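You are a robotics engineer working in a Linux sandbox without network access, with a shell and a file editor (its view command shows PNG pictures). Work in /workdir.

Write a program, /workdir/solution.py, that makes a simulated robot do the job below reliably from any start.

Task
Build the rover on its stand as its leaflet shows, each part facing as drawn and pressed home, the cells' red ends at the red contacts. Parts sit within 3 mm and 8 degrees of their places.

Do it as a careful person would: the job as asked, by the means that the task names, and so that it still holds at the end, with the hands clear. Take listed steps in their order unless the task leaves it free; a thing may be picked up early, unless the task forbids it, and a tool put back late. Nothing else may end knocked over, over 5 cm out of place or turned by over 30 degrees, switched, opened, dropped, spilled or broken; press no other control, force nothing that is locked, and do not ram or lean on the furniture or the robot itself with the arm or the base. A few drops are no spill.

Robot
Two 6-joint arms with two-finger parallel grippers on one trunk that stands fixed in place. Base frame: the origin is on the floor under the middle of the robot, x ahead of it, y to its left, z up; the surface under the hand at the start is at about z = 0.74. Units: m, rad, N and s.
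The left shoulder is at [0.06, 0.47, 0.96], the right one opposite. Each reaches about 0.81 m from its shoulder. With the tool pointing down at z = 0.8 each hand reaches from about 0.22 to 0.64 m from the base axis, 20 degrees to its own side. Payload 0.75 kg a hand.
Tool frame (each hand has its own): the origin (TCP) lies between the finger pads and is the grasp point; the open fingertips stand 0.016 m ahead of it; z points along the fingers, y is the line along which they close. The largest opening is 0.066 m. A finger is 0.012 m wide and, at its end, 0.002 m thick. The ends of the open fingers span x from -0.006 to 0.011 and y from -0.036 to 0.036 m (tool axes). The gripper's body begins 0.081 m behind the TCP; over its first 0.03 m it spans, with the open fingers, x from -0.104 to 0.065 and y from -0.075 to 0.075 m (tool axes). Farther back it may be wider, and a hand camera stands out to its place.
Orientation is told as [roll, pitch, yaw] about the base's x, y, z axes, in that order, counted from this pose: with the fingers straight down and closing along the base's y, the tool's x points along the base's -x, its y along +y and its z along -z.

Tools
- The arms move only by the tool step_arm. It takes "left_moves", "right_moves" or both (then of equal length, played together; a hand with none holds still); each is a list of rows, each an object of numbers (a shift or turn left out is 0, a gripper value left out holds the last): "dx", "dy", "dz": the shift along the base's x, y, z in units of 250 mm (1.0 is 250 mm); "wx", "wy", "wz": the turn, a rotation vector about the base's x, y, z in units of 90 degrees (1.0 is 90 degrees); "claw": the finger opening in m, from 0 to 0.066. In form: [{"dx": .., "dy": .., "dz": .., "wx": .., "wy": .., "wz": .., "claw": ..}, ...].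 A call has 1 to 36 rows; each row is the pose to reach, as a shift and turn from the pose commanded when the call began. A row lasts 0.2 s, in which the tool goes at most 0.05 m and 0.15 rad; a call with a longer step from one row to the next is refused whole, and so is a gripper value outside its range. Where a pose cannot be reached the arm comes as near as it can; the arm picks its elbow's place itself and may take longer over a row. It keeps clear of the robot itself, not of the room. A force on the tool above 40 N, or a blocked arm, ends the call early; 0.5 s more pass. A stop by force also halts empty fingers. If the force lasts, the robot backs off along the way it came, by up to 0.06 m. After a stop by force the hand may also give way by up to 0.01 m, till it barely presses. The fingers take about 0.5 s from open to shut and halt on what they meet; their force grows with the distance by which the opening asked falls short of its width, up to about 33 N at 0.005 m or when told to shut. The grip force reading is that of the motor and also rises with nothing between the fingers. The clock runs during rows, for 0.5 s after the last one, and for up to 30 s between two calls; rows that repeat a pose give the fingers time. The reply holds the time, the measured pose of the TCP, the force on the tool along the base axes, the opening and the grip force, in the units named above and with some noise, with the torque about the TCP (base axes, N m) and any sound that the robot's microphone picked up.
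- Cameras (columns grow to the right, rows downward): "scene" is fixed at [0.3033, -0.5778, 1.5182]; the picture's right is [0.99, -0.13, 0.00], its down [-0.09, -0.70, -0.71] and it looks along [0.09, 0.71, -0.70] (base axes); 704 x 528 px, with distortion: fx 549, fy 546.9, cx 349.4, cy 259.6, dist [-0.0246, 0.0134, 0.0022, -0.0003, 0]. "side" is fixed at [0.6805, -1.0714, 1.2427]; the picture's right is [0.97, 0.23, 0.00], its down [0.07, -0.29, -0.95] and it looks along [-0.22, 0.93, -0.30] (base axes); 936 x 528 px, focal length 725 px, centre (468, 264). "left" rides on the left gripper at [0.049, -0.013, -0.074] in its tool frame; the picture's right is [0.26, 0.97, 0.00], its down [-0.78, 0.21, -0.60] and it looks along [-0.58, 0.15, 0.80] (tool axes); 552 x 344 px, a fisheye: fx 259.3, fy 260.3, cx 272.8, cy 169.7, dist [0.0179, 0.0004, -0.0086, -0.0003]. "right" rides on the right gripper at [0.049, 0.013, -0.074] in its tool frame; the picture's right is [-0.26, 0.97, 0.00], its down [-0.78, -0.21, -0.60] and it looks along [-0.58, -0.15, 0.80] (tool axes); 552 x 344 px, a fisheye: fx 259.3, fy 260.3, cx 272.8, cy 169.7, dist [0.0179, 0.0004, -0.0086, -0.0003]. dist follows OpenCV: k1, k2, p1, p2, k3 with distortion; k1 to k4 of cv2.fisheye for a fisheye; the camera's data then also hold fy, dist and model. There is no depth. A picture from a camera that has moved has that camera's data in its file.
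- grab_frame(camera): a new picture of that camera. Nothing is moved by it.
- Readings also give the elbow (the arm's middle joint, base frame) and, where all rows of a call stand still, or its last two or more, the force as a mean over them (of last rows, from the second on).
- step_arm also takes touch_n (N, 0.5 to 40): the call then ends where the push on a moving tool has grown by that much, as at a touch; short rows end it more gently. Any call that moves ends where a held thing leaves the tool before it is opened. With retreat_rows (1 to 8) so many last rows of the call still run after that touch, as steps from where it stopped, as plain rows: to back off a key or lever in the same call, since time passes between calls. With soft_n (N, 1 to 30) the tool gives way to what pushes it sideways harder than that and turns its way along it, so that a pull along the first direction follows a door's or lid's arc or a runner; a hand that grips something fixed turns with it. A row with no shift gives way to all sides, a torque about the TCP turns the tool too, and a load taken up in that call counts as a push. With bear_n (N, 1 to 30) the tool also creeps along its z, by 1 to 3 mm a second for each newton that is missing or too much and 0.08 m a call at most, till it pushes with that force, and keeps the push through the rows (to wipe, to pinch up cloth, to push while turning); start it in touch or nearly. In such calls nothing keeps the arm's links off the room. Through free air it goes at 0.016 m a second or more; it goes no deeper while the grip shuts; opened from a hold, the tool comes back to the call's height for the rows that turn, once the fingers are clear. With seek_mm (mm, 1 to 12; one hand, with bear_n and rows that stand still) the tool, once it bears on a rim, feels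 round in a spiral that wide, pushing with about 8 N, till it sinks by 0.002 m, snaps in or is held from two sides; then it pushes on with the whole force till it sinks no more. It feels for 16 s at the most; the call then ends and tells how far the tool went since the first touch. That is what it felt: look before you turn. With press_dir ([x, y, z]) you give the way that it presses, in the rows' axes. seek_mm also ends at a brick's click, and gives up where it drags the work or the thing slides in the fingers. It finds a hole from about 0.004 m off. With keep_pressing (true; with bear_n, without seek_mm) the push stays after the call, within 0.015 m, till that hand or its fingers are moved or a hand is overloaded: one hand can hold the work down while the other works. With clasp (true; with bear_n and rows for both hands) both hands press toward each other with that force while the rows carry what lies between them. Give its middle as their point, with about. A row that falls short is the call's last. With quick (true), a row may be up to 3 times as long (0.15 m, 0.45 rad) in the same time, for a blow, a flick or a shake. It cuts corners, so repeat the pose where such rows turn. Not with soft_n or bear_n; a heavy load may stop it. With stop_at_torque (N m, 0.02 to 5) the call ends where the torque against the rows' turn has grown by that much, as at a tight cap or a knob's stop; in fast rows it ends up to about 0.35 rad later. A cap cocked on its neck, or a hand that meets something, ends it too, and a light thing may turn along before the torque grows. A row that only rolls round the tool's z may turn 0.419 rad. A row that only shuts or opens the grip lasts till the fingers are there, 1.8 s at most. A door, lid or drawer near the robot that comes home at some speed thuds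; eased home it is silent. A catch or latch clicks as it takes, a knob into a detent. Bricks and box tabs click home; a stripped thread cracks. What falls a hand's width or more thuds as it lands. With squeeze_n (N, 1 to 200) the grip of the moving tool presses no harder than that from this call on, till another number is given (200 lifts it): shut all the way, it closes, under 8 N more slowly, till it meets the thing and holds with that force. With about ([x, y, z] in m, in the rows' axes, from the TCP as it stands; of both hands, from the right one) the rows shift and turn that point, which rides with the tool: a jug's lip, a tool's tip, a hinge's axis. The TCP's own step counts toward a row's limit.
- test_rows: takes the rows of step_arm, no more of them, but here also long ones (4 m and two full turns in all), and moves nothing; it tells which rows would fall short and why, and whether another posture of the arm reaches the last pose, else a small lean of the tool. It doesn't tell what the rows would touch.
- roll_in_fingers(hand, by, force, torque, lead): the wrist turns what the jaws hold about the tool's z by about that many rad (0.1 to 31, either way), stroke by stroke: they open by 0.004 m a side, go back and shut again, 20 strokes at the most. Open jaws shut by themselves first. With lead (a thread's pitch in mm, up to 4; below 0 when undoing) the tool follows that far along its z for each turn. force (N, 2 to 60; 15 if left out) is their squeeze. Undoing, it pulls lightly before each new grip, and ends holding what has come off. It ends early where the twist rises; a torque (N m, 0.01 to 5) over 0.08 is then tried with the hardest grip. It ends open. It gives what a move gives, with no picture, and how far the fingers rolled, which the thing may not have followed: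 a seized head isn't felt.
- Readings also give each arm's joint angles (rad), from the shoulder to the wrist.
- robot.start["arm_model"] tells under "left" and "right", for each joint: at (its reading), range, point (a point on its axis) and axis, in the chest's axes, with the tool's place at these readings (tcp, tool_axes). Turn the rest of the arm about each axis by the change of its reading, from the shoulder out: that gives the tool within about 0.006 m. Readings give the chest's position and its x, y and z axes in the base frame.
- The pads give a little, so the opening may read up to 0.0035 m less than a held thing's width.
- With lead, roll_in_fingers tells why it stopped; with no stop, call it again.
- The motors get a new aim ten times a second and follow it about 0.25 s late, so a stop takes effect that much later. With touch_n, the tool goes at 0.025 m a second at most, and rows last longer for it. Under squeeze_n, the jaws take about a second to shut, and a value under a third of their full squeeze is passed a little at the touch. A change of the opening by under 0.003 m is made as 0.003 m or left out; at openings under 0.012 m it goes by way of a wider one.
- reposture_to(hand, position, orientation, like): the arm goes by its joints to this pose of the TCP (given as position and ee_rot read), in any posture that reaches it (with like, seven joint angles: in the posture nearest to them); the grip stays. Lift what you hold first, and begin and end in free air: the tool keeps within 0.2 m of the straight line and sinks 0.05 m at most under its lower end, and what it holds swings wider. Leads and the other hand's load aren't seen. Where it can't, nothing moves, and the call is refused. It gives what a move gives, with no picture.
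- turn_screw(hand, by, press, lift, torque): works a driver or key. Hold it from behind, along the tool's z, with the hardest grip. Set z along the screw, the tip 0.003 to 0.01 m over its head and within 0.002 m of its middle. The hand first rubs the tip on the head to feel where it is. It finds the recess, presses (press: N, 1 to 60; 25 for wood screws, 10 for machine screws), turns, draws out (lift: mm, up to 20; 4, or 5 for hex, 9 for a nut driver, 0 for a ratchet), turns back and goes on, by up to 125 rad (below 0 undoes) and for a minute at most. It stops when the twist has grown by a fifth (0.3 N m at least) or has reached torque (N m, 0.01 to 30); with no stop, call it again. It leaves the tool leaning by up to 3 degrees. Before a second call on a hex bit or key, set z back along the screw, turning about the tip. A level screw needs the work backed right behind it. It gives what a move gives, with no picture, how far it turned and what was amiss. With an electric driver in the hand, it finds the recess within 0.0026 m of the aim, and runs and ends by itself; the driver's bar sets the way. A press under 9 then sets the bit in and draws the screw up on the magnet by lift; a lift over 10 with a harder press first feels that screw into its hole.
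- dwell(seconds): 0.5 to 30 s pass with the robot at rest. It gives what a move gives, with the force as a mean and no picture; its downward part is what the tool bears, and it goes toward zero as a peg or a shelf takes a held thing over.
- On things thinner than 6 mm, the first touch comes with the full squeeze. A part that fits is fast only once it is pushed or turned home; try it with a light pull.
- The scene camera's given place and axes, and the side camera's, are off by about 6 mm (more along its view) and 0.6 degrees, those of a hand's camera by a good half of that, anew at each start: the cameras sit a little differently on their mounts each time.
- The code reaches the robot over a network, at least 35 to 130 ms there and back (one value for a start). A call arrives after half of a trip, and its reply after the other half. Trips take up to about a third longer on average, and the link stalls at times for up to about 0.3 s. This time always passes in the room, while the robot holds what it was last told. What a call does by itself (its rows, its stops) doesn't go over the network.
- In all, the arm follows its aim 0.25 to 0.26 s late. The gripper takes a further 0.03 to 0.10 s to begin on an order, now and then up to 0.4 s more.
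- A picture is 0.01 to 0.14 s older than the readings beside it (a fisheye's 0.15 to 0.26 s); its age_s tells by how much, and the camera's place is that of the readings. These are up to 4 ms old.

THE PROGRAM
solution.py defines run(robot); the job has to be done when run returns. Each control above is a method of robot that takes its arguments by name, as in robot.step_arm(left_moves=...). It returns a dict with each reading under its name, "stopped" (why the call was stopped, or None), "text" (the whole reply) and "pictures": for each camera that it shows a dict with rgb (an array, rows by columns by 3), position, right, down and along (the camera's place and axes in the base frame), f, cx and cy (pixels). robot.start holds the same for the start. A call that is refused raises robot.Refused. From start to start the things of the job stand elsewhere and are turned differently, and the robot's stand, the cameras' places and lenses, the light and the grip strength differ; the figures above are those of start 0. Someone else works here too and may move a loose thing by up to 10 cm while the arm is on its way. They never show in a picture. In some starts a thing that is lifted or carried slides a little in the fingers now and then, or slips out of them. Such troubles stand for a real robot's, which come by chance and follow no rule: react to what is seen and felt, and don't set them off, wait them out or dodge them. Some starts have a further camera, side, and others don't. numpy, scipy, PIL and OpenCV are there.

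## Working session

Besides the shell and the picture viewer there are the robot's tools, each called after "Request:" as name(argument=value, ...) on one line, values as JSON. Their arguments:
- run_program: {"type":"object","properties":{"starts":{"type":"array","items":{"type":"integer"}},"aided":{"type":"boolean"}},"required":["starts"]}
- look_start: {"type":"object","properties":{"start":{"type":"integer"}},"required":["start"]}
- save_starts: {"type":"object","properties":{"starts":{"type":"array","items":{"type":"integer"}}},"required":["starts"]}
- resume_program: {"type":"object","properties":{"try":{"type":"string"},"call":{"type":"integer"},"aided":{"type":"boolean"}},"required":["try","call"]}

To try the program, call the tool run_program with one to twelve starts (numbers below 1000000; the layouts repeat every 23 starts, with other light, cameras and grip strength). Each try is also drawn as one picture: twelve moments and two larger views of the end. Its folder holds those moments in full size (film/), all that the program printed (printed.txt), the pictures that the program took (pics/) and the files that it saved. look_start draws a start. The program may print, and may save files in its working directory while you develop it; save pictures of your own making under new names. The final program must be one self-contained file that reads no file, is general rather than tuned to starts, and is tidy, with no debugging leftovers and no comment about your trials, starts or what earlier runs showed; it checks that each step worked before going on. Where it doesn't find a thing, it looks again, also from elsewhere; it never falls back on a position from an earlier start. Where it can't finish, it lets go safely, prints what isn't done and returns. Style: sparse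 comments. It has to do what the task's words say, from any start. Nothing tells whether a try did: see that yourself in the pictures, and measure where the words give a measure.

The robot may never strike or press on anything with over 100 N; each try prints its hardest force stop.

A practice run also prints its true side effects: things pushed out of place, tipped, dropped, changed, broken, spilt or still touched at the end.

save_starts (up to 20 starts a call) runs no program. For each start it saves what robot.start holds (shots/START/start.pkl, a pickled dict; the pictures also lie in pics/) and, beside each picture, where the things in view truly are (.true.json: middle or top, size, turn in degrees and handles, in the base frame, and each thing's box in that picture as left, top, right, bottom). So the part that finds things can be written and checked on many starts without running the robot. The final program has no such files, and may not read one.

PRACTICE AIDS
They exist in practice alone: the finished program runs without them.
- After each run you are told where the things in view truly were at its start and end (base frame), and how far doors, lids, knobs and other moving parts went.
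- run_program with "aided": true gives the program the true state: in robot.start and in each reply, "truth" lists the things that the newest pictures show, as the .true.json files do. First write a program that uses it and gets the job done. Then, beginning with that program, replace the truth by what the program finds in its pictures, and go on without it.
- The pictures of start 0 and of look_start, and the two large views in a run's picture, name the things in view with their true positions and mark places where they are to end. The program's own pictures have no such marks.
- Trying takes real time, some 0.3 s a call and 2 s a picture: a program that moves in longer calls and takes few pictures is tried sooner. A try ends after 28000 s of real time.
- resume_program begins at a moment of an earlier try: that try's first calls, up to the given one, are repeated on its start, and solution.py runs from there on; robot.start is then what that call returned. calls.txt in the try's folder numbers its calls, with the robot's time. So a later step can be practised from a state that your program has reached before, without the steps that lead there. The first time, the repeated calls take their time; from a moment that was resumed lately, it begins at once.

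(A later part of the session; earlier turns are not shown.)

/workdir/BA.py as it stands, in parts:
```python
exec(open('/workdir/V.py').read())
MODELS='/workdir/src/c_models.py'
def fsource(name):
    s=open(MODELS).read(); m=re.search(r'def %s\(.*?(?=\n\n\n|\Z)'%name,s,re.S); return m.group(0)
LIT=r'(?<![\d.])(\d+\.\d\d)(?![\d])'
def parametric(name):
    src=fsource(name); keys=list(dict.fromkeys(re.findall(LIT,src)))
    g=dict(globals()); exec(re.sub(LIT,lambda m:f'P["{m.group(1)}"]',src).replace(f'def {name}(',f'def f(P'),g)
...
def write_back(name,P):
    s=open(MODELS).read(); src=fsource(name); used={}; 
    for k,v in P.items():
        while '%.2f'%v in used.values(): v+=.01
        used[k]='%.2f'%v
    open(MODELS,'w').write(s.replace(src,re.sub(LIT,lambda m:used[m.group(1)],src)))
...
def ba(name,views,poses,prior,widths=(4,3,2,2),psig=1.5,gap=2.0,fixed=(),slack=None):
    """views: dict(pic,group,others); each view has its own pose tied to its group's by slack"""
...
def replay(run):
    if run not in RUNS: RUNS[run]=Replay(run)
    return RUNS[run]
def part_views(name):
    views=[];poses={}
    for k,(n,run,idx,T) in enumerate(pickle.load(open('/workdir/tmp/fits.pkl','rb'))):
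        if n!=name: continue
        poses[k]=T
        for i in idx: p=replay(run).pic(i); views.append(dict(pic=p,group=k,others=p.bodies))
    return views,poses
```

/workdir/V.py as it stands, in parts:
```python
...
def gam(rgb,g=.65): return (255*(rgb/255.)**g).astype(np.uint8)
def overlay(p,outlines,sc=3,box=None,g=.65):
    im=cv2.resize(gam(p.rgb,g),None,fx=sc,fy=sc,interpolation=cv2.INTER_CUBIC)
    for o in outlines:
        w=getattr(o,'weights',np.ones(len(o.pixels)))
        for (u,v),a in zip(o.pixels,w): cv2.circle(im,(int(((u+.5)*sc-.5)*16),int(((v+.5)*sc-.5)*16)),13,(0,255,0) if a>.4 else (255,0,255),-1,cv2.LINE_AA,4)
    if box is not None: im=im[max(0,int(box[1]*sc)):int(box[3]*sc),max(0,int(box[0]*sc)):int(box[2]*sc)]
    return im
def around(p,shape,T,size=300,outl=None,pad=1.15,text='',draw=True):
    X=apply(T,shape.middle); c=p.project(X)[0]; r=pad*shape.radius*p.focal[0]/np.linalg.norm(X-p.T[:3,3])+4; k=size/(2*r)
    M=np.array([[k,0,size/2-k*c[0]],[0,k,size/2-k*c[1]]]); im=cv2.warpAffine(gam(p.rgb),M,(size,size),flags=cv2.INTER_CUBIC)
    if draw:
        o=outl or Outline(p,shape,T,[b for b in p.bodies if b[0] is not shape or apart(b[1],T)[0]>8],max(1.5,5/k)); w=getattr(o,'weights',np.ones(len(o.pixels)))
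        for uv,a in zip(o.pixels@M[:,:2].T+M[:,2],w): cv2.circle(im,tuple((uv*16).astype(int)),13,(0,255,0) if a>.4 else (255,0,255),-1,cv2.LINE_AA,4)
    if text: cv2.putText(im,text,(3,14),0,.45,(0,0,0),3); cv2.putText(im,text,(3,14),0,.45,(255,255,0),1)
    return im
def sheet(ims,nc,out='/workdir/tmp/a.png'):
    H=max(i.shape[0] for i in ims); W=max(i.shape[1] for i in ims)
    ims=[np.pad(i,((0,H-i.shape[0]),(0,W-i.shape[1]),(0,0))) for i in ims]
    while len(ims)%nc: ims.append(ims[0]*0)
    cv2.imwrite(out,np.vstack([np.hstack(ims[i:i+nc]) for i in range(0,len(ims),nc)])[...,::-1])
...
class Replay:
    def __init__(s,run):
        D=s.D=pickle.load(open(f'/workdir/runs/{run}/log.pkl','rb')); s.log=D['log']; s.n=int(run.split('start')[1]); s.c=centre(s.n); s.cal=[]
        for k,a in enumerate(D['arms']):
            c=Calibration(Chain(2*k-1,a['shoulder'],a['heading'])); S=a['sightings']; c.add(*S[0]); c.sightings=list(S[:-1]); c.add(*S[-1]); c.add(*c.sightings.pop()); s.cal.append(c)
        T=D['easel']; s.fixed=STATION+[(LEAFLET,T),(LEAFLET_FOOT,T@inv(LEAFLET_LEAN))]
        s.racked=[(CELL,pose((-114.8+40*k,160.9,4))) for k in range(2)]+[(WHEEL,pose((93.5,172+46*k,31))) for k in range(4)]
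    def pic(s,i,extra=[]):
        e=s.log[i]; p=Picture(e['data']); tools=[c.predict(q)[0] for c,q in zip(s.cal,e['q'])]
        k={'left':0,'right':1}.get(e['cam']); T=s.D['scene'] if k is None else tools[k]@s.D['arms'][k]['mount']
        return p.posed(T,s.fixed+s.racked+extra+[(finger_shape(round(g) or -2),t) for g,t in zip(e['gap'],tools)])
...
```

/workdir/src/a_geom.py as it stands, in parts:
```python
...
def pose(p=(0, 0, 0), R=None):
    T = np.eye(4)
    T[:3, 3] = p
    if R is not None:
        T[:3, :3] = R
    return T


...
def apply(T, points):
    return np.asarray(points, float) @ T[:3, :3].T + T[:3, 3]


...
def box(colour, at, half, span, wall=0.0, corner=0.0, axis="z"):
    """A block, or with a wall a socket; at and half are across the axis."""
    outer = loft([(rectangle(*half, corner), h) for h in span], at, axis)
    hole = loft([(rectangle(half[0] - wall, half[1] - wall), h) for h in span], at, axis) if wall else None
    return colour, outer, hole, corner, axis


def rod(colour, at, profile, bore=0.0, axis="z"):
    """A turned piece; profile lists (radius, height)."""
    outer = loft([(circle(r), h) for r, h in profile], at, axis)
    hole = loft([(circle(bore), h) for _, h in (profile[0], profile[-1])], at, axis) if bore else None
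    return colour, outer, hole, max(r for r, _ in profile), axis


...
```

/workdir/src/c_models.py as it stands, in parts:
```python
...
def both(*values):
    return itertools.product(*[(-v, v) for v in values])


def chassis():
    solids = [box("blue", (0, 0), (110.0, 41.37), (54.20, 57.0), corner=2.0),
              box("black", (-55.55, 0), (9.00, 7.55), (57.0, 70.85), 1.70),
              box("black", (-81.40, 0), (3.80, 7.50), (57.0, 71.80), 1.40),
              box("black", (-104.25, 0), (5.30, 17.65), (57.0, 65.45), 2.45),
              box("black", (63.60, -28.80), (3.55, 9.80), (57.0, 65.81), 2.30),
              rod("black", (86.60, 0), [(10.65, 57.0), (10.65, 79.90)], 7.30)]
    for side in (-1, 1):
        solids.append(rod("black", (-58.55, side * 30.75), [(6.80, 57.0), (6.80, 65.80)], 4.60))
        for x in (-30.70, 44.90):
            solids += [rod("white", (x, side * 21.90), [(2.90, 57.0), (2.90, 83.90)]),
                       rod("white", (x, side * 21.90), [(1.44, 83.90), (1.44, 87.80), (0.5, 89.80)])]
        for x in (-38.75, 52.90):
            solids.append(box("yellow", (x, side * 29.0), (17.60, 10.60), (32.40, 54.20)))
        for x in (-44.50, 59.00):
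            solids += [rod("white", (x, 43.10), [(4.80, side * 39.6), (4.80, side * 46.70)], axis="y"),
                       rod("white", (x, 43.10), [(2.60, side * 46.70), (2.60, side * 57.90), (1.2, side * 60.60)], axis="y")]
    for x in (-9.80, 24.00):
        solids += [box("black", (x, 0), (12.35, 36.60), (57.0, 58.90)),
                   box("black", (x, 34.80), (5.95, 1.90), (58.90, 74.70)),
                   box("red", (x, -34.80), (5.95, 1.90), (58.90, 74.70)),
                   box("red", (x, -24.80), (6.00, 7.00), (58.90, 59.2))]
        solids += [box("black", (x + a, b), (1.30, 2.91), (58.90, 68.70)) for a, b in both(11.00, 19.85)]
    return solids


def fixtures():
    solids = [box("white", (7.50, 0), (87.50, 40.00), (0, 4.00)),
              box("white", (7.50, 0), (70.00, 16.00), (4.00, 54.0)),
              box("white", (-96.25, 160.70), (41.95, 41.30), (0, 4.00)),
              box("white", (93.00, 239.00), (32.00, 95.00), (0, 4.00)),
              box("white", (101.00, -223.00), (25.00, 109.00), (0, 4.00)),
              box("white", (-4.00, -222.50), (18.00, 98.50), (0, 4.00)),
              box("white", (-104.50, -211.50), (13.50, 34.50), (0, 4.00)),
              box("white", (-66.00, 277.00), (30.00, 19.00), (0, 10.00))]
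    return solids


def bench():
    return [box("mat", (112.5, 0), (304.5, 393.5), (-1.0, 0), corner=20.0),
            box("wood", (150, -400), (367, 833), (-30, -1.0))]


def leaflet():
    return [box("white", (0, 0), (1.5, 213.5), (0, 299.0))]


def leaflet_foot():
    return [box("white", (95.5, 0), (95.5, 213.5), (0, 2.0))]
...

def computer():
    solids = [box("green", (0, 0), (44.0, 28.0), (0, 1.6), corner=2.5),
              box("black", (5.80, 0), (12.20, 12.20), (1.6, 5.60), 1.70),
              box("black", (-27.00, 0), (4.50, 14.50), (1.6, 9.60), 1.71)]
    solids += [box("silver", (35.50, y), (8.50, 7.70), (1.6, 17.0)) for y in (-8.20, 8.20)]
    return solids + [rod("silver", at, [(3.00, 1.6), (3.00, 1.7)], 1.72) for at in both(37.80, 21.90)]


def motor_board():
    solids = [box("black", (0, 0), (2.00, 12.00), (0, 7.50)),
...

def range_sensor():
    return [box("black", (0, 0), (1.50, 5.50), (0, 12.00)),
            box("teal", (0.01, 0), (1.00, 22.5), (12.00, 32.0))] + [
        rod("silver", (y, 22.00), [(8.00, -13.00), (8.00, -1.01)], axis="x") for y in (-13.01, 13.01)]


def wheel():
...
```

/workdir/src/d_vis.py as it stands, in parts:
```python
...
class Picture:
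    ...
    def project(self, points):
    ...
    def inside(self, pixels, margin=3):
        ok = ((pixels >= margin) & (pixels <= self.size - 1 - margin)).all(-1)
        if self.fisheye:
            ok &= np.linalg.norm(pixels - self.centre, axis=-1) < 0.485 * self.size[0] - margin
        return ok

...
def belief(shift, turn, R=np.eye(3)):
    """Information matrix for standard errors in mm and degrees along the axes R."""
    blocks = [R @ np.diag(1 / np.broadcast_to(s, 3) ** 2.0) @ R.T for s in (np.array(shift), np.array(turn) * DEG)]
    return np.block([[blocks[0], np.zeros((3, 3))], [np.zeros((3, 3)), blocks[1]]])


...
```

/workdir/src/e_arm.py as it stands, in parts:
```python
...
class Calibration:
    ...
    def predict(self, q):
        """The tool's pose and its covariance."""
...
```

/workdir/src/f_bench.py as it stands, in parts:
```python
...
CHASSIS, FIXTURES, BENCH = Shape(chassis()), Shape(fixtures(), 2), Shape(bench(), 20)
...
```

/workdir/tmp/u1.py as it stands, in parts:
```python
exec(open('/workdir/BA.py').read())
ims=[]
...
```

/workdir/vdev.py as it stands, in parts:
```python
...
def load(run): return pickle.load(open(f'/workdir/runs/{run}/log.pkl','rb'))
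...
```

View /workdir/tmp/a.png

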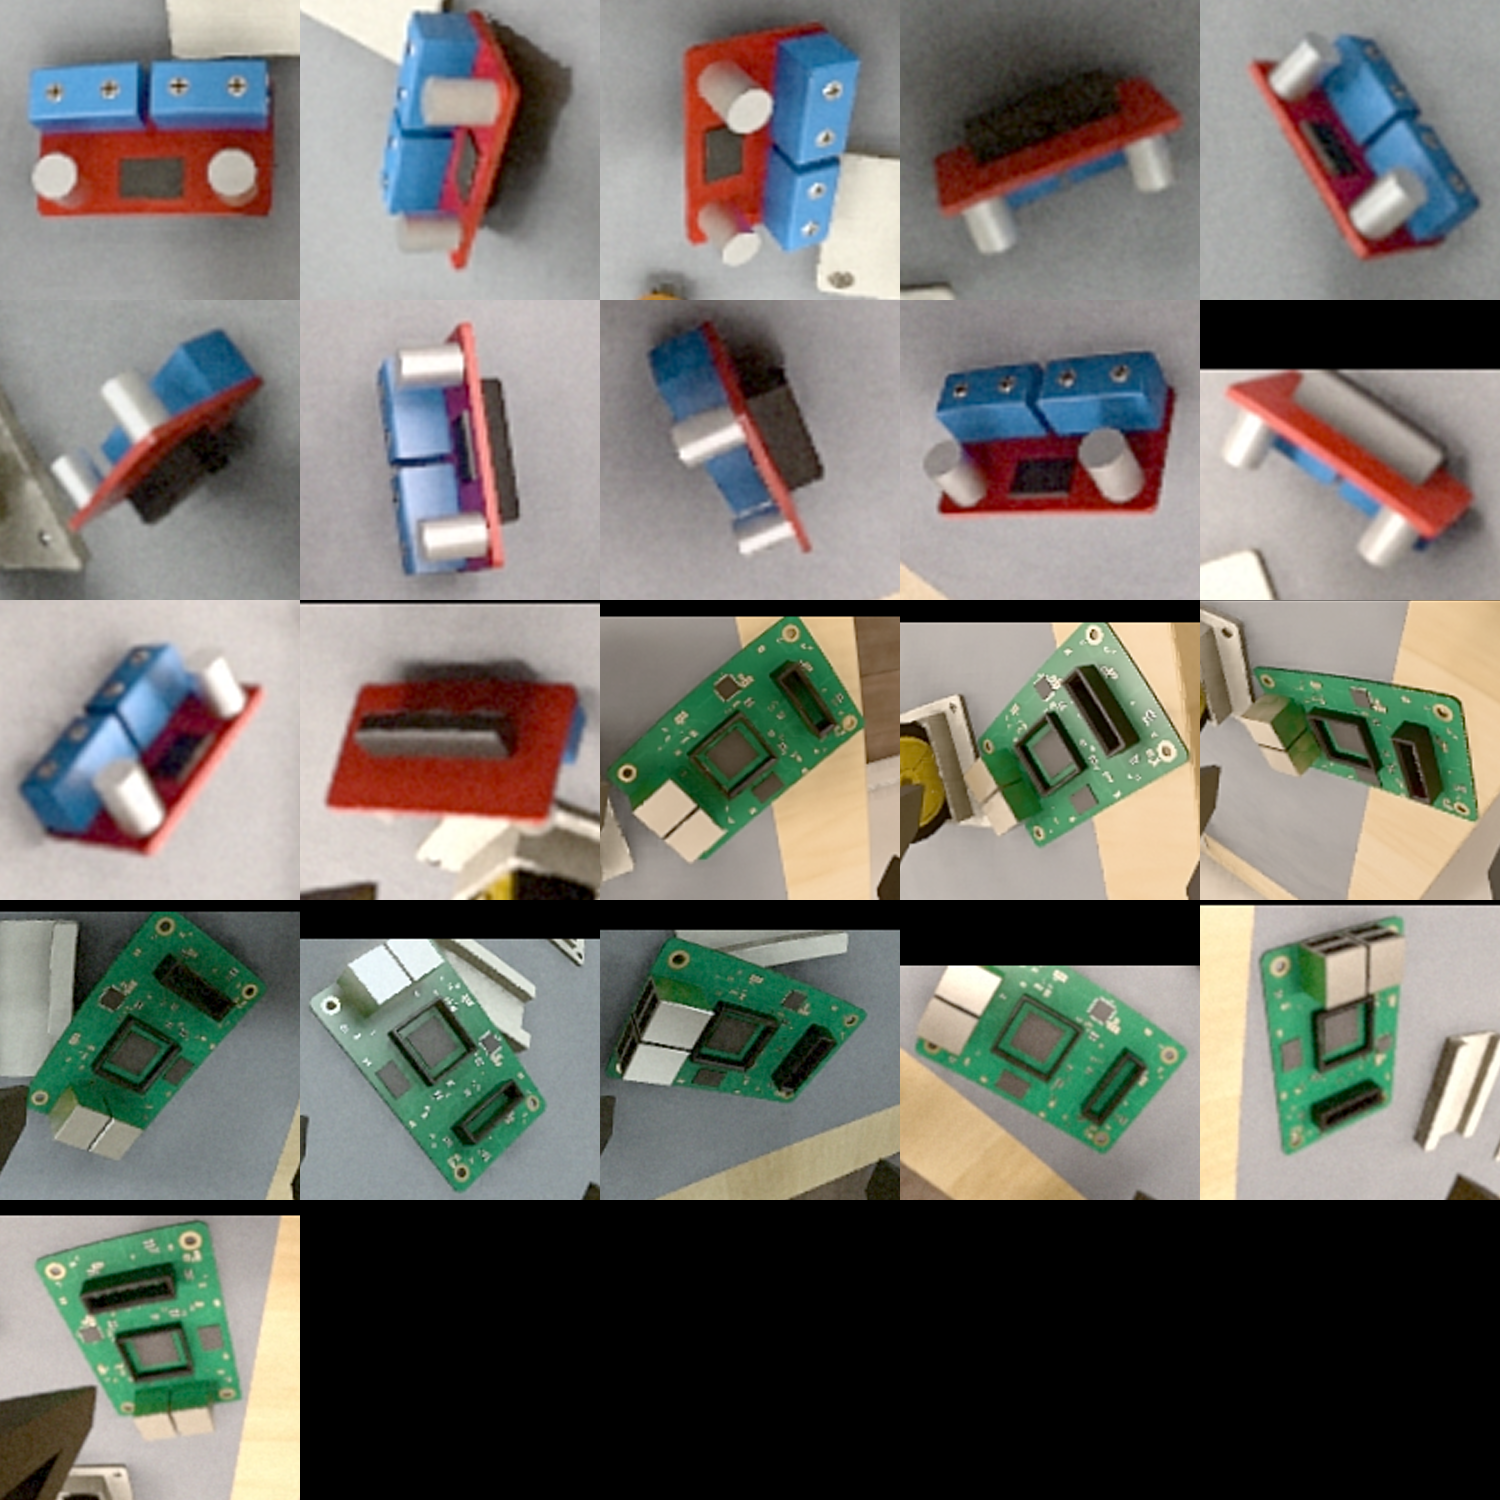

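```bash
cd /workdir; python - <<'E'
import re
s=open('src/c_models.py').read()
def rep(name,new):
    global s
    m=re.search(r'def %s\(.*?(?=\n\n\n|\Z)'%name,s,re.S); s=s.replace(m.group(0),new.strip('\n'))
rep('computer','''
def computer():
    solids = [box("green", (0.01, 0), (43.00, 28.0), (0, 1.6), corner=2.5),
              box("black", (5.80, 0), (12.20, 12.20), (1.6, 5.60), 1.70),
              box("black", (5.80, 0), (7.00, 7.00), (1.6, 3.10)),
              box("black", (-27.00, 0), (4.50, 14.50), (1.6, 9.60), 1.71)]
    solids += [box("silver", (35.50, y), (8.50, 7.70), (1.6, 17.00)) for y in (-8.20, 8.20)]
    return solids + [rod("silver", at, [(3.00, 1.6), (3.00, 1.7)], 1.72) for at in both(37.80, 21.90)]
''')
rep('range_sensor','''
def range_sensor():
    return [box("black", (0, 0), (2.00, 5.50), (0, 12.00)),
            box("teal", (1.02, 0), (1.00, 22.5), (12.00, 32.0))] + [
        rod("silver", (y, 22.00), [(8.00, -12.01), (8.00, 0.01)], axis="x") for y in (-13.01, 13.01)]
''')
open('src/c_models.py','w').write(s)
E
cat > tmp/u2.py <<'E'
exec(open('/workdir/BA.py').read())
ims=[]; F=pickle.load(open('/workdir/tmp/fits.pkl','rb'))
for name in sys.argv[1].split(','):
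    V,Ps=part_views(name); P,S=ba(name.replace(' ','_'),V,Ps,belief(3,6))
    if len(sys.argv)>4:
        write_back(name.replace(' ','_'),P)
        for k,T in Ps.items(): F[k]=F[k][:3]+(T,)
    for k,T in Ps.items():
        X=np.array(replay(F[k][1]).log[F[k][2][0]]['tag'][1]); print('   ',apply(T,S.middle)-X,'low %.2f'%apply(T,S.vertices)[:,2].min(), T[2,:3])
    for v in V[:int(sys.argv[3])]: ims.append(around(v['pic'],S,v['T'],int(sys.argv[2]),v['o'],pad=1.0))
pickle.dump(F,open('/workdir/tmp/fits.pkl','wb'))
sheet(ims,1500//int(sys.argv[2]))
E
python tmp/u2.py "fuse,range sensor,motor board,computer,lamp,heat sink,scanner,bumper,mast" 250 4
```

```text
fuse w 0.65 rms 0.46 1.00>-0.00 7.50>7.40 7.51>6.68 2.50>1.92
    [-0.4  -0.77  2.65] low 3.43 [-1.   -0.01 -0.02]
    [-1.41 -0.12  2.36] low 3.34 [-1.    0.   -0.01]
    [-0.83  0.04  2.77] low 3.70 [-1.   -0.    0.04]
    [-0.27 -0.43  2.37] low 3.22 [1.   0.01 0.05]
range_sensor w 0.56 rms 0.35 2.00>1.17 5.50>5.05 12.00>11.05 1.02>-0.08 1.00>1.31 22.00>21.98 8.00>7.95 12.01>13.56? 0.01>0.01? 13.01>12.96
    [-1.57 -0.68  2.95] low 2.60 [0.99 0.16 0.04]
    [-0.72  0.54  2.48] low 2.06 [ 1.   -0.    0.01]
    [-0.94  0.27  2.95] low 2.38 [ 1.   -0.   -0.01]
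    [-0.82  1.04  2.41] low 2.48 [0.98 0.09 0.16]
motor_board w 0.53 rms 0.39 2.00>2.13 12.00>12.43 7.50>7.38 0.01>-0.64 9.10>9.10 5.00>5.52 3.50>3.48 5.01>5.50 10.30>9.76 7.51>7.38 9.50>10.00 4.00>4.31 8.70>8.92 18.00>18.68 6.00>6.55 14.00>13.97 3.00>3.40
    [-1.05  0.86  2.92] low 3.23 [0.58 0.   0.82]
    [-0.38 -0.6   2.69] low 2.68 [ 1.   -0.   -0.04]
    [-1.09 -0.41  2.62] low 2.63 [ 1.   -0.   -0.04]
    [ 0.15 -1.9   2.32] low 2.30 [ 1.    0.   -0.05]
computer w 0.50 rms 0.32 0.01>-0.01 43.00>43.94 5.80>5.96 12.20>12.20 5.60>6.19 1.70>1.77 7.00>7.55 3.10>2.19 27.00>26.98 4.50>4.64 14.50>14.75 9.60>9.65 1.71>1.85 35.50>35.48 8.50>8.41 7.70>7.11 17.00>16.38 8.20>8.03 3.00>3.29 1.72>1.51 37.80>37.96 21.90>21.96
    [-0.18 -2.39  3.44] low 3.12 [0. 0. 1.]
    [ 0.65 -2.09  2.18] low 2.38 [ 0.   -0.24  0.97]
    [-0.6  -2.69  2.33] low 2.01 [ 0. -0.  1.]
lamp w 0.68 rms 0.38 4.00>5.35 8.00>8.27 19.00>17.41? 5.50>5.60 23.00>22.65
    [-1.03  0.18  3.11] low 3.08 [0.01 0.   1.  ]
    [-1.98 -0.44  2.74] low 2.67 [-0.01 -0.01  1.  ]
    [-2.32 -0.25  2.87] low 2.79 [-0.01 -0.01  1.  ]
    [ 0.22 -1.01  2.36] low 2.29 [-0.   -0.01  1.  ]
    [-1.31  0.24  2.55] low 6.42 [-0.02 -0.02  1.  ]
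    [-0.77  0.02  2.94] low 2.89 [-0.01  0.01  1.  ]
    [-1.89  0.29  2.05] low 1.98 [ 0.01 -0.    1.  ]
    [-0.01 -0.62  2.15] low 2.12 [-0. -0.  1.]
heat_sink w 0.46 rms 0.40 8.70>8.70 2.90>2.89 3.00>4.98 1.30>1.28
    [-0.33 -2.28  2.31] low 2.20 [-0.01  0.    1.  ]
    [-0.47 -0.19  2.42] low 2.32 [ 0.   -0.01  1.  ]
    [-1.26 -1.86  2.11] low 2.08 [0. 0. 1.]
    [-1.02 -0.66  2.49] low 2.46 [0. 0. 1.]
scanner w 0.54 rms 0.32 7.00>7.00? 10.00>11.77 20.00>21.75 19.00>19.29 28.00>28.79 34.00>33.75 19.01>19.10
    [-0.83  0.63  2.89] low 2.89 [-0. -0.  1.]
    [-0.15 -1.01  2.07] low 2.04 [ 0. -0.  1.]
    [-0.66 -0.31  2.65] low 2.64 [-0.  0.  1.]
    [ 0.05 -1.61  3.41] low 3.40 [-0.  0.  1.]
bumper w 0.61 rms 0.42 2.70>4.97 15.00>15.35 8.00>8.48
    [-0.47  0.51  3.01] low 1.88 [ 1.   -0.01 -0.08]
    [-1.01  0.75  0.12] low 0.01 [-0.01 -0.    1.  ]
    [-0.67  1.85  1.21] low 1.17 [ 0. -0.  1.]
    [-1.78  0.26  1.71] low 1.66 [0. 0. 1.]
mast w 0.53 rms 0.48 7.00>8.41 5.50>4.56 12.00>12.02 9.00>10.21 7.01>6.69 78.00>74.66 0.01>-1.43 11.00>12.75 90.00>90.00? 7.02>7.02? 16.00>16.00?
    [-0.84 -1.81  1.31] low -2.85 [0.99 0.01 0.14]
    [-0.7   0.4   1.05] low 0.75 [ 1.   -0.04  0.08]
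    [0.28 0.65 0.66] low -3.62 [ 0.99 -0.02  0.14]
    [-0.54 -0.47  1.42] low -2.84 [0.99 0.01 0.14]
```

View /workdir/tmp/a.png

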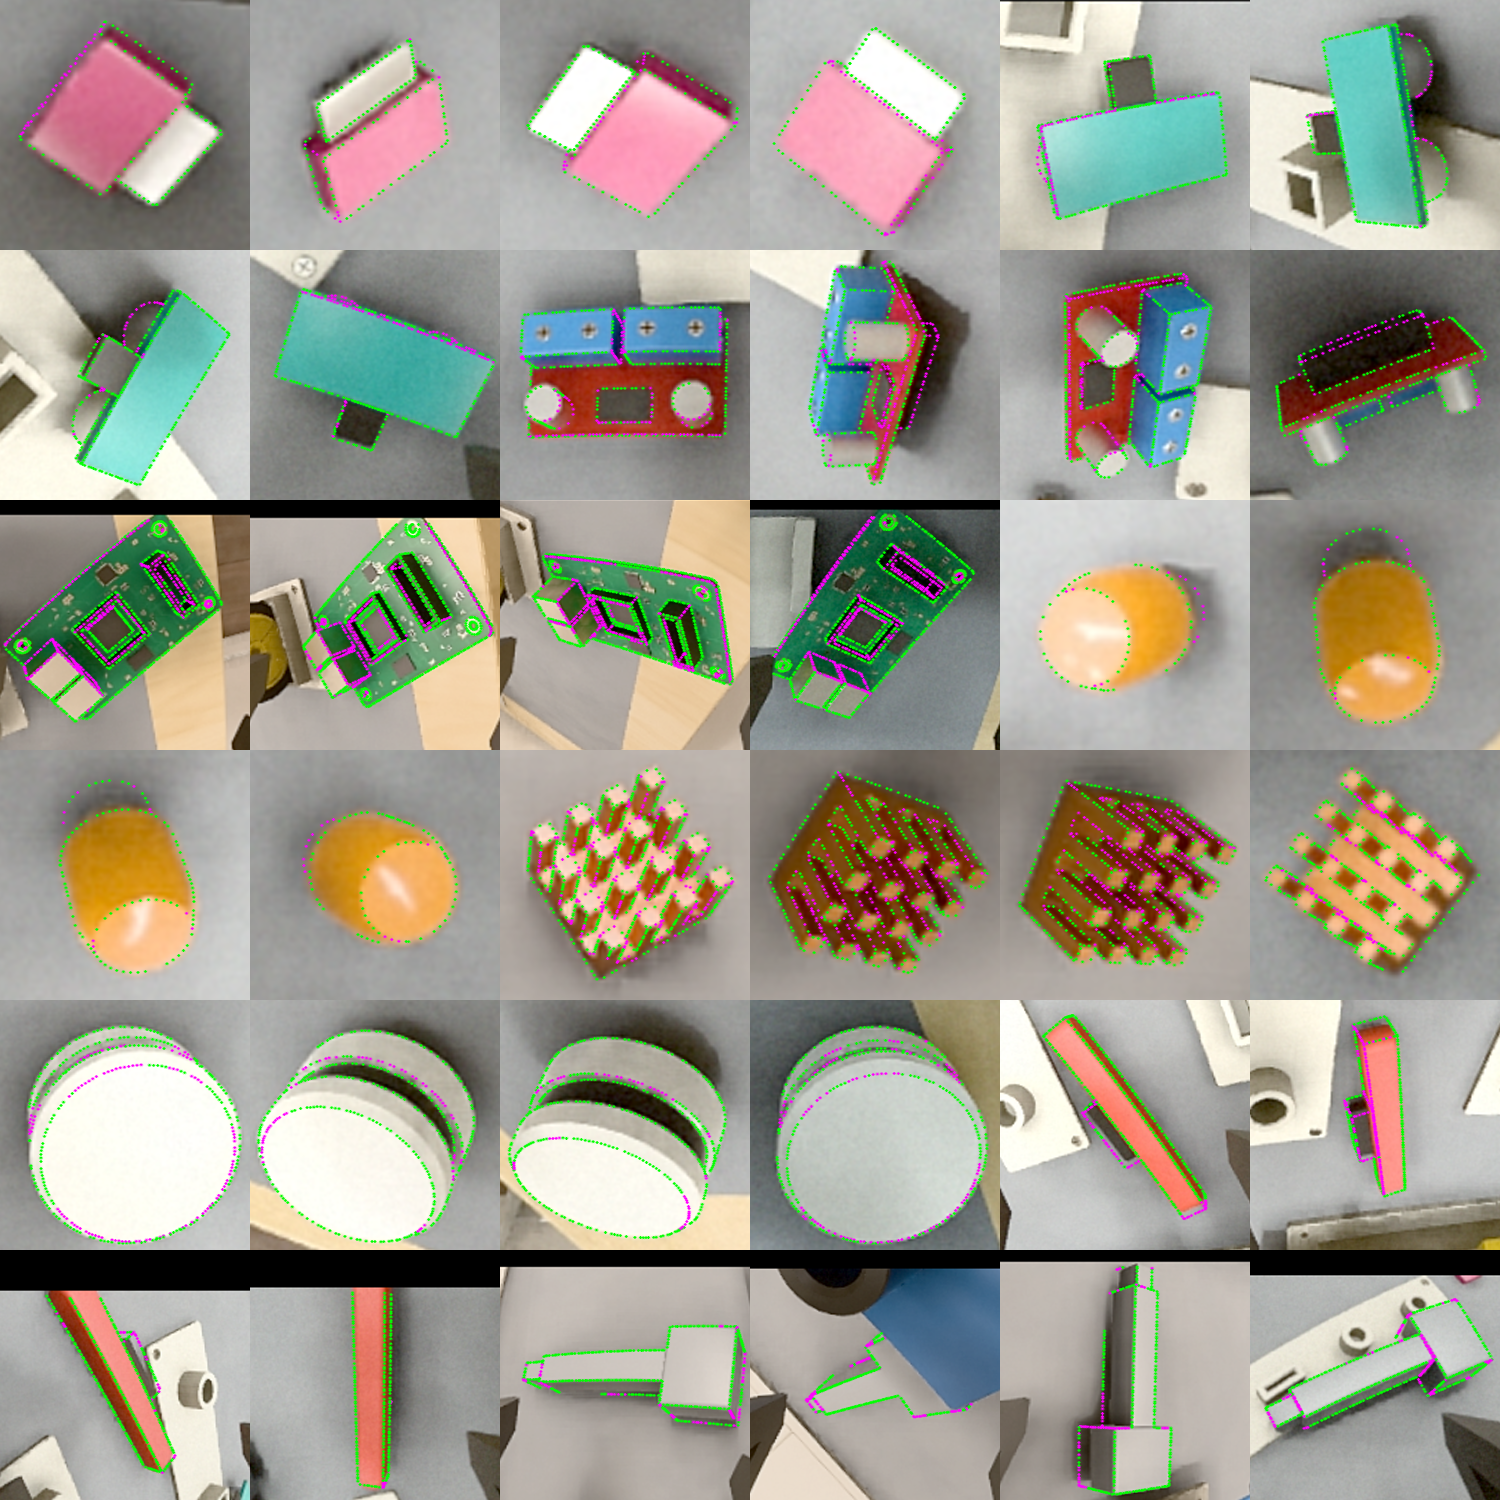

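```bash
cd /workdir; cat > tmp/u3.py <<'E'
exec(open('/workdir/BA.py').read())
ims=[]
for run in ('010_start13','010_start20'):
    R=replay(run)
    for i,e in enumerate(R.log):
        if isinstance(e['tag'],tuple) and e['tag'][0] in ('cells','wheels'):
            p=R.pic(i); X=e['tag'][1]; c=p.project(X)[0]
            ims.append((e['tag'][0],cv2.warpAffine(gam(p.rgb,.8),np.array([[2.,0,250-2*c[0]],[0,2,200-2*c[1]]]),(500,400),flags=cv2.INTER_CUBIC)))
sheet([i for _,i in sorted(ims,key=lambda x:x[0])],3)
E
python tmp/u3.py
```

```text
(no output)
```

View /workdir/tmp/a.png

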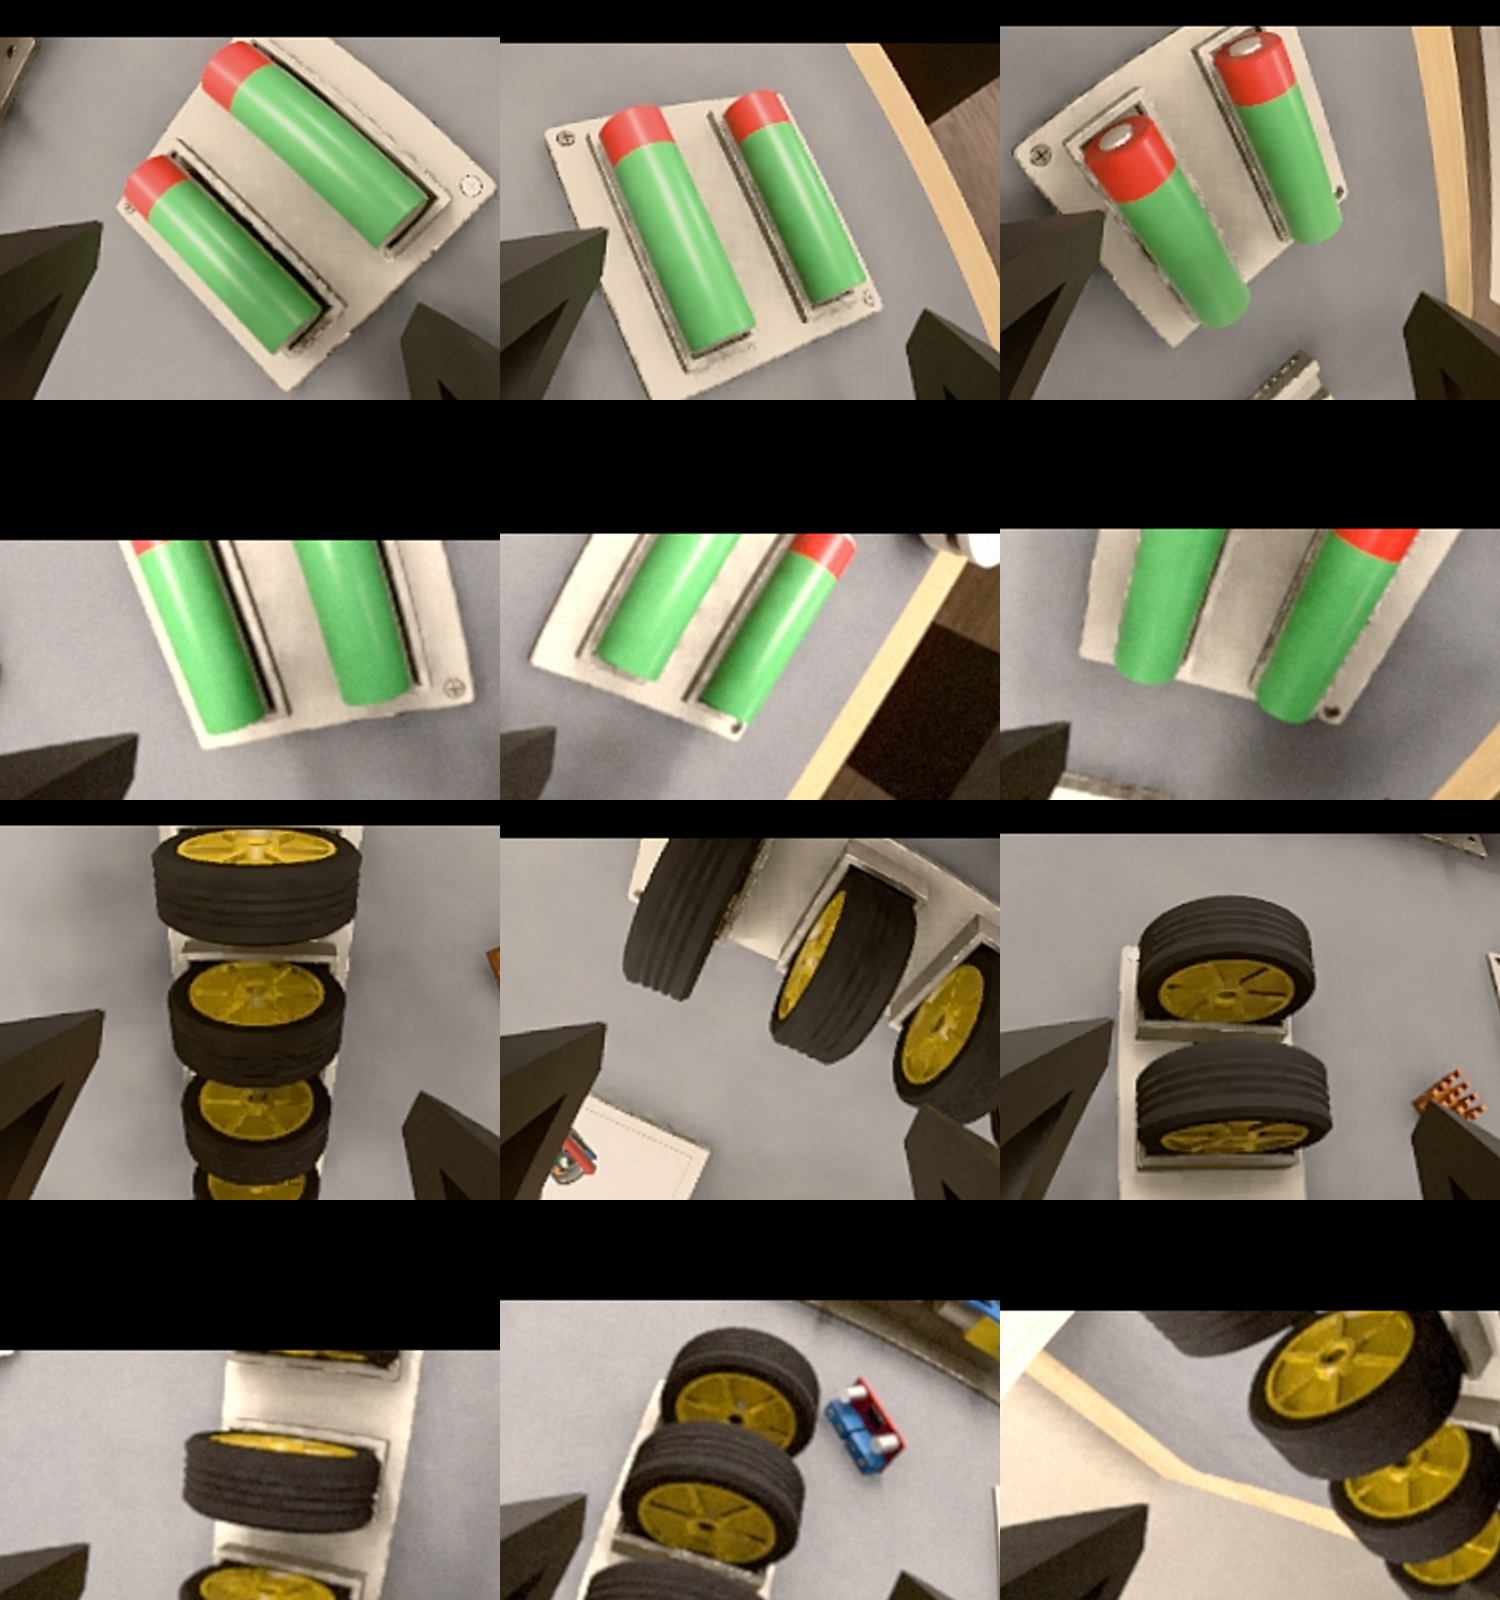

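```bash
cd /workdir; cat > tmp/u4.py <<'E'
exec(open('/workdir/BA.py').read())
ims=[]
def ortho(p,x0,x1,y0,y1,z,k=2.6):
    x,y=np.meshgrid(np.arange(x0,x1,1/k),np.arange(y1,y0,-1/k)); px=p.project(np.c_[x.ravel(),y.ravel(),np.full(x.size,z)]).reshape(*x.shape,2).astype(np.float32)
    im=cv2.remap(gam(p.rgb,.9),px,None,cv2.INTER_CUBIC)
    for u in range(-200,200,20):
        if x0<u<x1: cv2.line(im,(int((u-x0)*k),0),(int((u-x0)*k),8),(255,0,0)); cv2.putText(im,str(u),(int((u-x0)*k)-12,20),0,.35,(255,0,0))
    for v in range(-400,400,20):
        if y0<v<y1: cv2.line(im,(0,int((y1-v)*k)),(8,int((y1-v)*k)),(255,0,0)); cv2.putText(im,str(v),(10,int((y1-v)*k)+4),0,.35,(255,0,0))
    return im
for X,box_ in (((0,-222,6),(-130,140,-345,-100)),((-66,277,6),(-130,0,220,330))):
  c=[]
  for run in ('010_start13','010_start20','010_start4','010_start0'):
    R=replay(run)
    for i,e in enumerate(R.log):
        if e['cam']=='scene': continue
        p=R.pic(i); C=np.array([(a,b,6) for a in box_[:2] for b in box_[2:]])*.8+.2*np.array(X)
        if p.inside(p.project(C)).all(): c.append((np.linalg.norm(p.T[:3,3]-X),run,i))
  for _,run,i in sorted(c)[:2 if X[1]<0 else 4]: print(run,i,replay(run).pic(i).T[:3,3]); ims.append(ortho(replay(run).pic(i),*box_,6.4))
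cv2.imwrite('tmp/a.png',np.vstack([np.hstack(ims[:2]),np.pad(np.hstack(ims[2:]),((0,0),(0,2*ims[0].shape[1]-4*ims[2].shape[1]),(0,0)))])[...,::-1])
E
python tmp/u4.py
```

```text
010_start4 29 [ 137.89 -315.03  142.51]
010_start4 38 [-91.4  -51.47 139.59]
010_start13 53 [  9.68 253.35 133.7 ]
010_start13 47 [-131.76  206.33  141.87]
010_start20 51 [  0.32 178.77 127.93]
010_start20 50 [-143.76  156.44  140.24]
```

View /workdir/tmp/a.png

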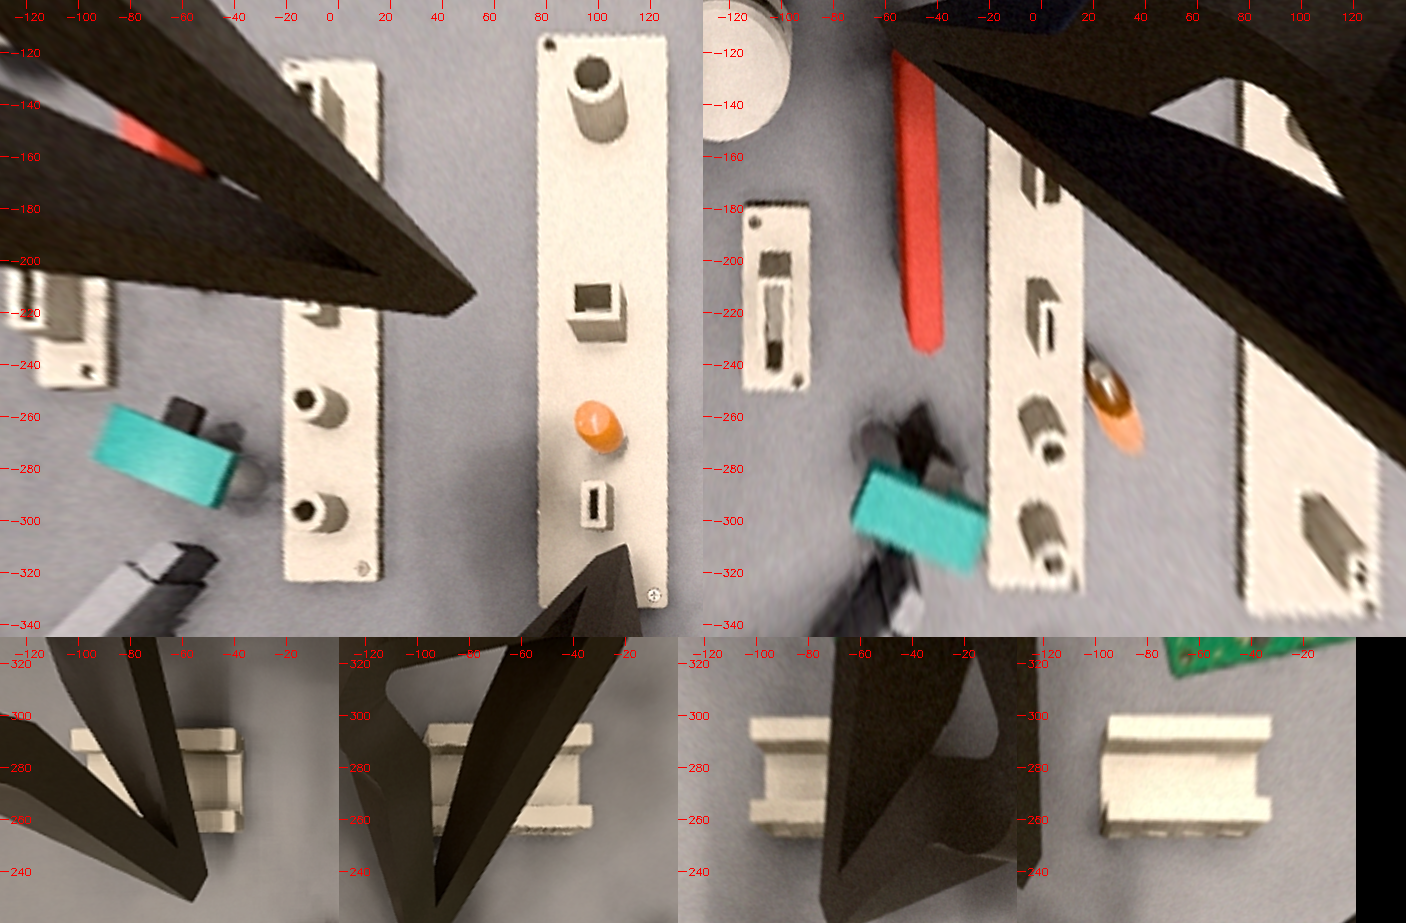

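```bash
cd /workdir; python - <<'E'
import re,pickle
s=open('src/c_models.py').read()
def rep(name,new):
    global s
    m=re.search(r'def %s\(.*?(?=\n\n\n|\Z)'%name,s,re.S); s=s.replace(m.group(0),new.strip('\n'))
rep('chassis','''
def chassis():
    deck = 54.6
    solids = [box("blue", (0, 0), (110.0, 41.37), (51.80, deck), corner=2.0),
              box("black", (-55.55, 0), (9.00, 7.55), (deck, 68.45), 1.70),
              box("black", (-81.40, 0), (3.80, 7.50), (deck, 69.40), 1.40),
              box("black", (-104.25, 0), (5.30, 17.65), (deck, 63.05), 2.45),
              box("black", (63.60, -28.80), (3.55, 9.80), (deck, 63.41), 2.30),
              rod("black", (86.60, 0), [(10.65, deck), (10.65, 77.50)], 7.30)]
    for side in (-1, 1):
        solids.append(rod("black", (-58.55, side * 30.75), [(6.80, deck), (6.80, 63.40)], 4.60))
        for x in (-30.70, 44.90):
            solids += [rod("white", (x, side * 21.90), [(2.90, deck), (2.90, 81.50)]),
                       rod("white", (x, side * 21.90), [(1.44, 81.50), (1.44, 85.40), (0.5, 87.40)])]
        for x in (-38.75, 52.90):
            solids.append(box("yellow", (x, side * 29.0), (17.60, 10.60), (30.00, 51.80)))
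        for x in (-44.50, 59.00):
            solids += [rod("white", (x, 40.70), [(4.80, side * 39.6), (4.80, side * 46.70)], axis="y"),
                       rod("white", (x, 40.70), [(2.60, side * 46.70), (2.60, side * 57.90), (1.2, side * 60.60)], axis="y")]
    for x in (-9.80, 24.00):
        solids += [box("black", (x, 0), (12.35, 36.60), (deck, 56.50)),
                   box("black", (x, 34.80), (5.95, 1.90), (56.50, 72.30)),
                   box("red", (x, -34.80), (5.95, 1.90), (56.50, 72.30)),
                   box("red", (x, -24.80), (6.00, 7.00), (56.50, 56.8))]
        solids += [box("black", (x + a, b), (1.30, 2.91), (56.50, 66.30)) for a, b in both(11.00, 19.85)]
    return solids
''')
rep('fixtures','''
def fixtures():
    plate = 4.00
    solids = [box("white", (7.50, 0), (87.50, 40.00), (0, plate)),
              box("white", (7.50, 0), (70.00, 16.00), (plate, 51.6)),
              box("white", (-96.25, 160.70), (41.95, 41.30), (0, plate)),
              box("white", (93.01, 239.00), (32.00, 95.00), (0, plate)),
              box("white", (101.00, -223.00), (25.00, 109.00), (0, plate)),
              box("white", (-2.00, -222.50), (18.00, 98.50), (0, plate)),
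              box("white", (-102.00, -213.00), (13.00, 35.00), (0, plate)),
              box("white", (-66.00, 277.00), (30.00, 19.00), (0, 4.01)),
              rod("white", (100.50, -146.00), [(10.00, plate), (10.00, 16.00)], 7.30),
              box("white", (100.50, -223.01), (10.01, 8.50), (plate, 16.01), 2.40),
              box("white", (100.50, -294.00), (4.50, 8.00), (plate, 16.02), 2.40),
              box("white", (-2.01, -153.00), (5.00, 15.00), (plate, 12.00), 2.40),
              box("white", (-2.01, -213.01), (3.50, 10.02), (plate, 12.01), 2.40),
              box("white", (-102.01, -212.00), (5.50, 18.01), (plate, 12.02), 2.40)]
    solids += [rod("white", (-2.01, y), [(6.80, plate), (6.80, 12.03)], 4.40) for y in (-257.00, -297.00)]
    solids += [box("white", (-66.00, y), (30.00, 4.02), (4.01, 10.03)) for y in (262.00, 292.00)]
    solids += [box("white", (x, 160.90), (12.04, 35.50), (plate, 9.00), 2.41) for x in (-114.80, -74.80)]
    return solids + [box("white", (93.50, 172.00 + 46 * k), (26.00, 13.01), (plate, 14.00), 2.42) for k in range(4)]
''')
open('src/c_models.py','w').write(s)
s=open('V.py').read()
s=s.replace("D=s.D=pickle.load(open(f'/workdir/runs/{run}/log.pkl','rb'));","D=s.D=pickle.load(open(f'/workdir/runs/{run}/log.pkl','rb')); s.dz=pose((0,0,-2.4*run.startswith('010')));")
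s=s.replace("tools=[c.predict(q)[0] for","tools=[s.dz@c.predict(q)[0] for").replace("T=s.D['scene'] if","T=s.dz@s.D['scene'] if")
open('V.py','w').write(s)
F=pickle.load(open('tmp/fits.pkl','rb'))
for f in F: f[3][2,3]-=2.4
pickle.dump(F,open('tmp/fits.pkl','wb'))
E
cat > tmp/u5.py <<'E'
exec(open('/workdir/BA.py').read())
F=pickle.load(open('/workdir/tmp/fits.pkl','rb'))
V=[];Ps={}
for run in ('010_start13','010_start20','010_start4','010_start0'):
    R=replay(run); loose=[(KINDS[n].shape,T) for n,r,_,T in F if r==run]; Ps[run]=pose()
    for i,e in enumerate(R.log):
        if e['cam']!='scene' and i>8:
            p=R.pic(i,loose); V.append(dict(pic=p,group=run,others=[b for b in p.bodies if b[0] is not FIXTURES]))
P,S=ba('fixtures',V,Ps,belief(.1,.05),(6,5,4,3,2,2),psig=3,gap=4,slack=belief(1.5,.3))
if len(sys.argv)>1: write_back('fixtures',P)
sheet([overlay(v['pic'],[v['o']],1.35) for v in V[5::24]],2)
E
time python tmp/u5.py w
```

```text
fixtures w 0.50 rms 0.34 4.00>0.34 7.50>7.27 87.50>88.47 40.00>41.38 70.00>73.29 16.00>13.34 96.25>97.98 160.70>159.87 41.95>42.05 41.30>42.01 93.01>92.46 239.00>240.06 32.00>32.14 95.00>95.06 101.00>102.42 223.00>224.88 25.00>25.00 109.00>110.13 2.00>2.73 222.50>224.86 18.00>17.95 98.50>100.08 102.00>102.91 213.00>214.82 13.00>12.98 35.00>35.00 66.00>67.83 277.00>276.10 30.00>29.86 19.00>20.09 4.01>-1.29 100.50>102.44 146.00>146.64 10.00>9.85 7.30>6.24 223.01>224.82 10.01>9.38 8.50>7.82 16.01>13.13 2.40>2.93 294.00>297.01 4.50>4.32 8.00>8.12 16.02>12.26 2.01>2.77 153.00>156.63 5.00>5.93 15.00>16.06 12.00>9.18 213.01>216.73 3.50>4.13 10.02>10.40 12.01>8.18 102.01>102.95 212.00>214.80 5.50>5.95 18.01>18.37 12.02>9.24 6.80>6.71 12.03>11.10 4.40>4.62 257.00>258.00 297.00>297.91 4.02>4.02 10.03>6.39 262.00>260.12 292.00>290.29 160.90>160.39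 12.04>12.74 35.50>35.58 9.00>7.37 2.41>1.67 114.80>116.12 74.80>76.26 93.50>92.55 172.00>171.13 26.00>26.51 13.01>13.32 14.00>11.00 2.42>2.70
real	0m28.515s
user	0m49.730s
sys	0m0.962s
```

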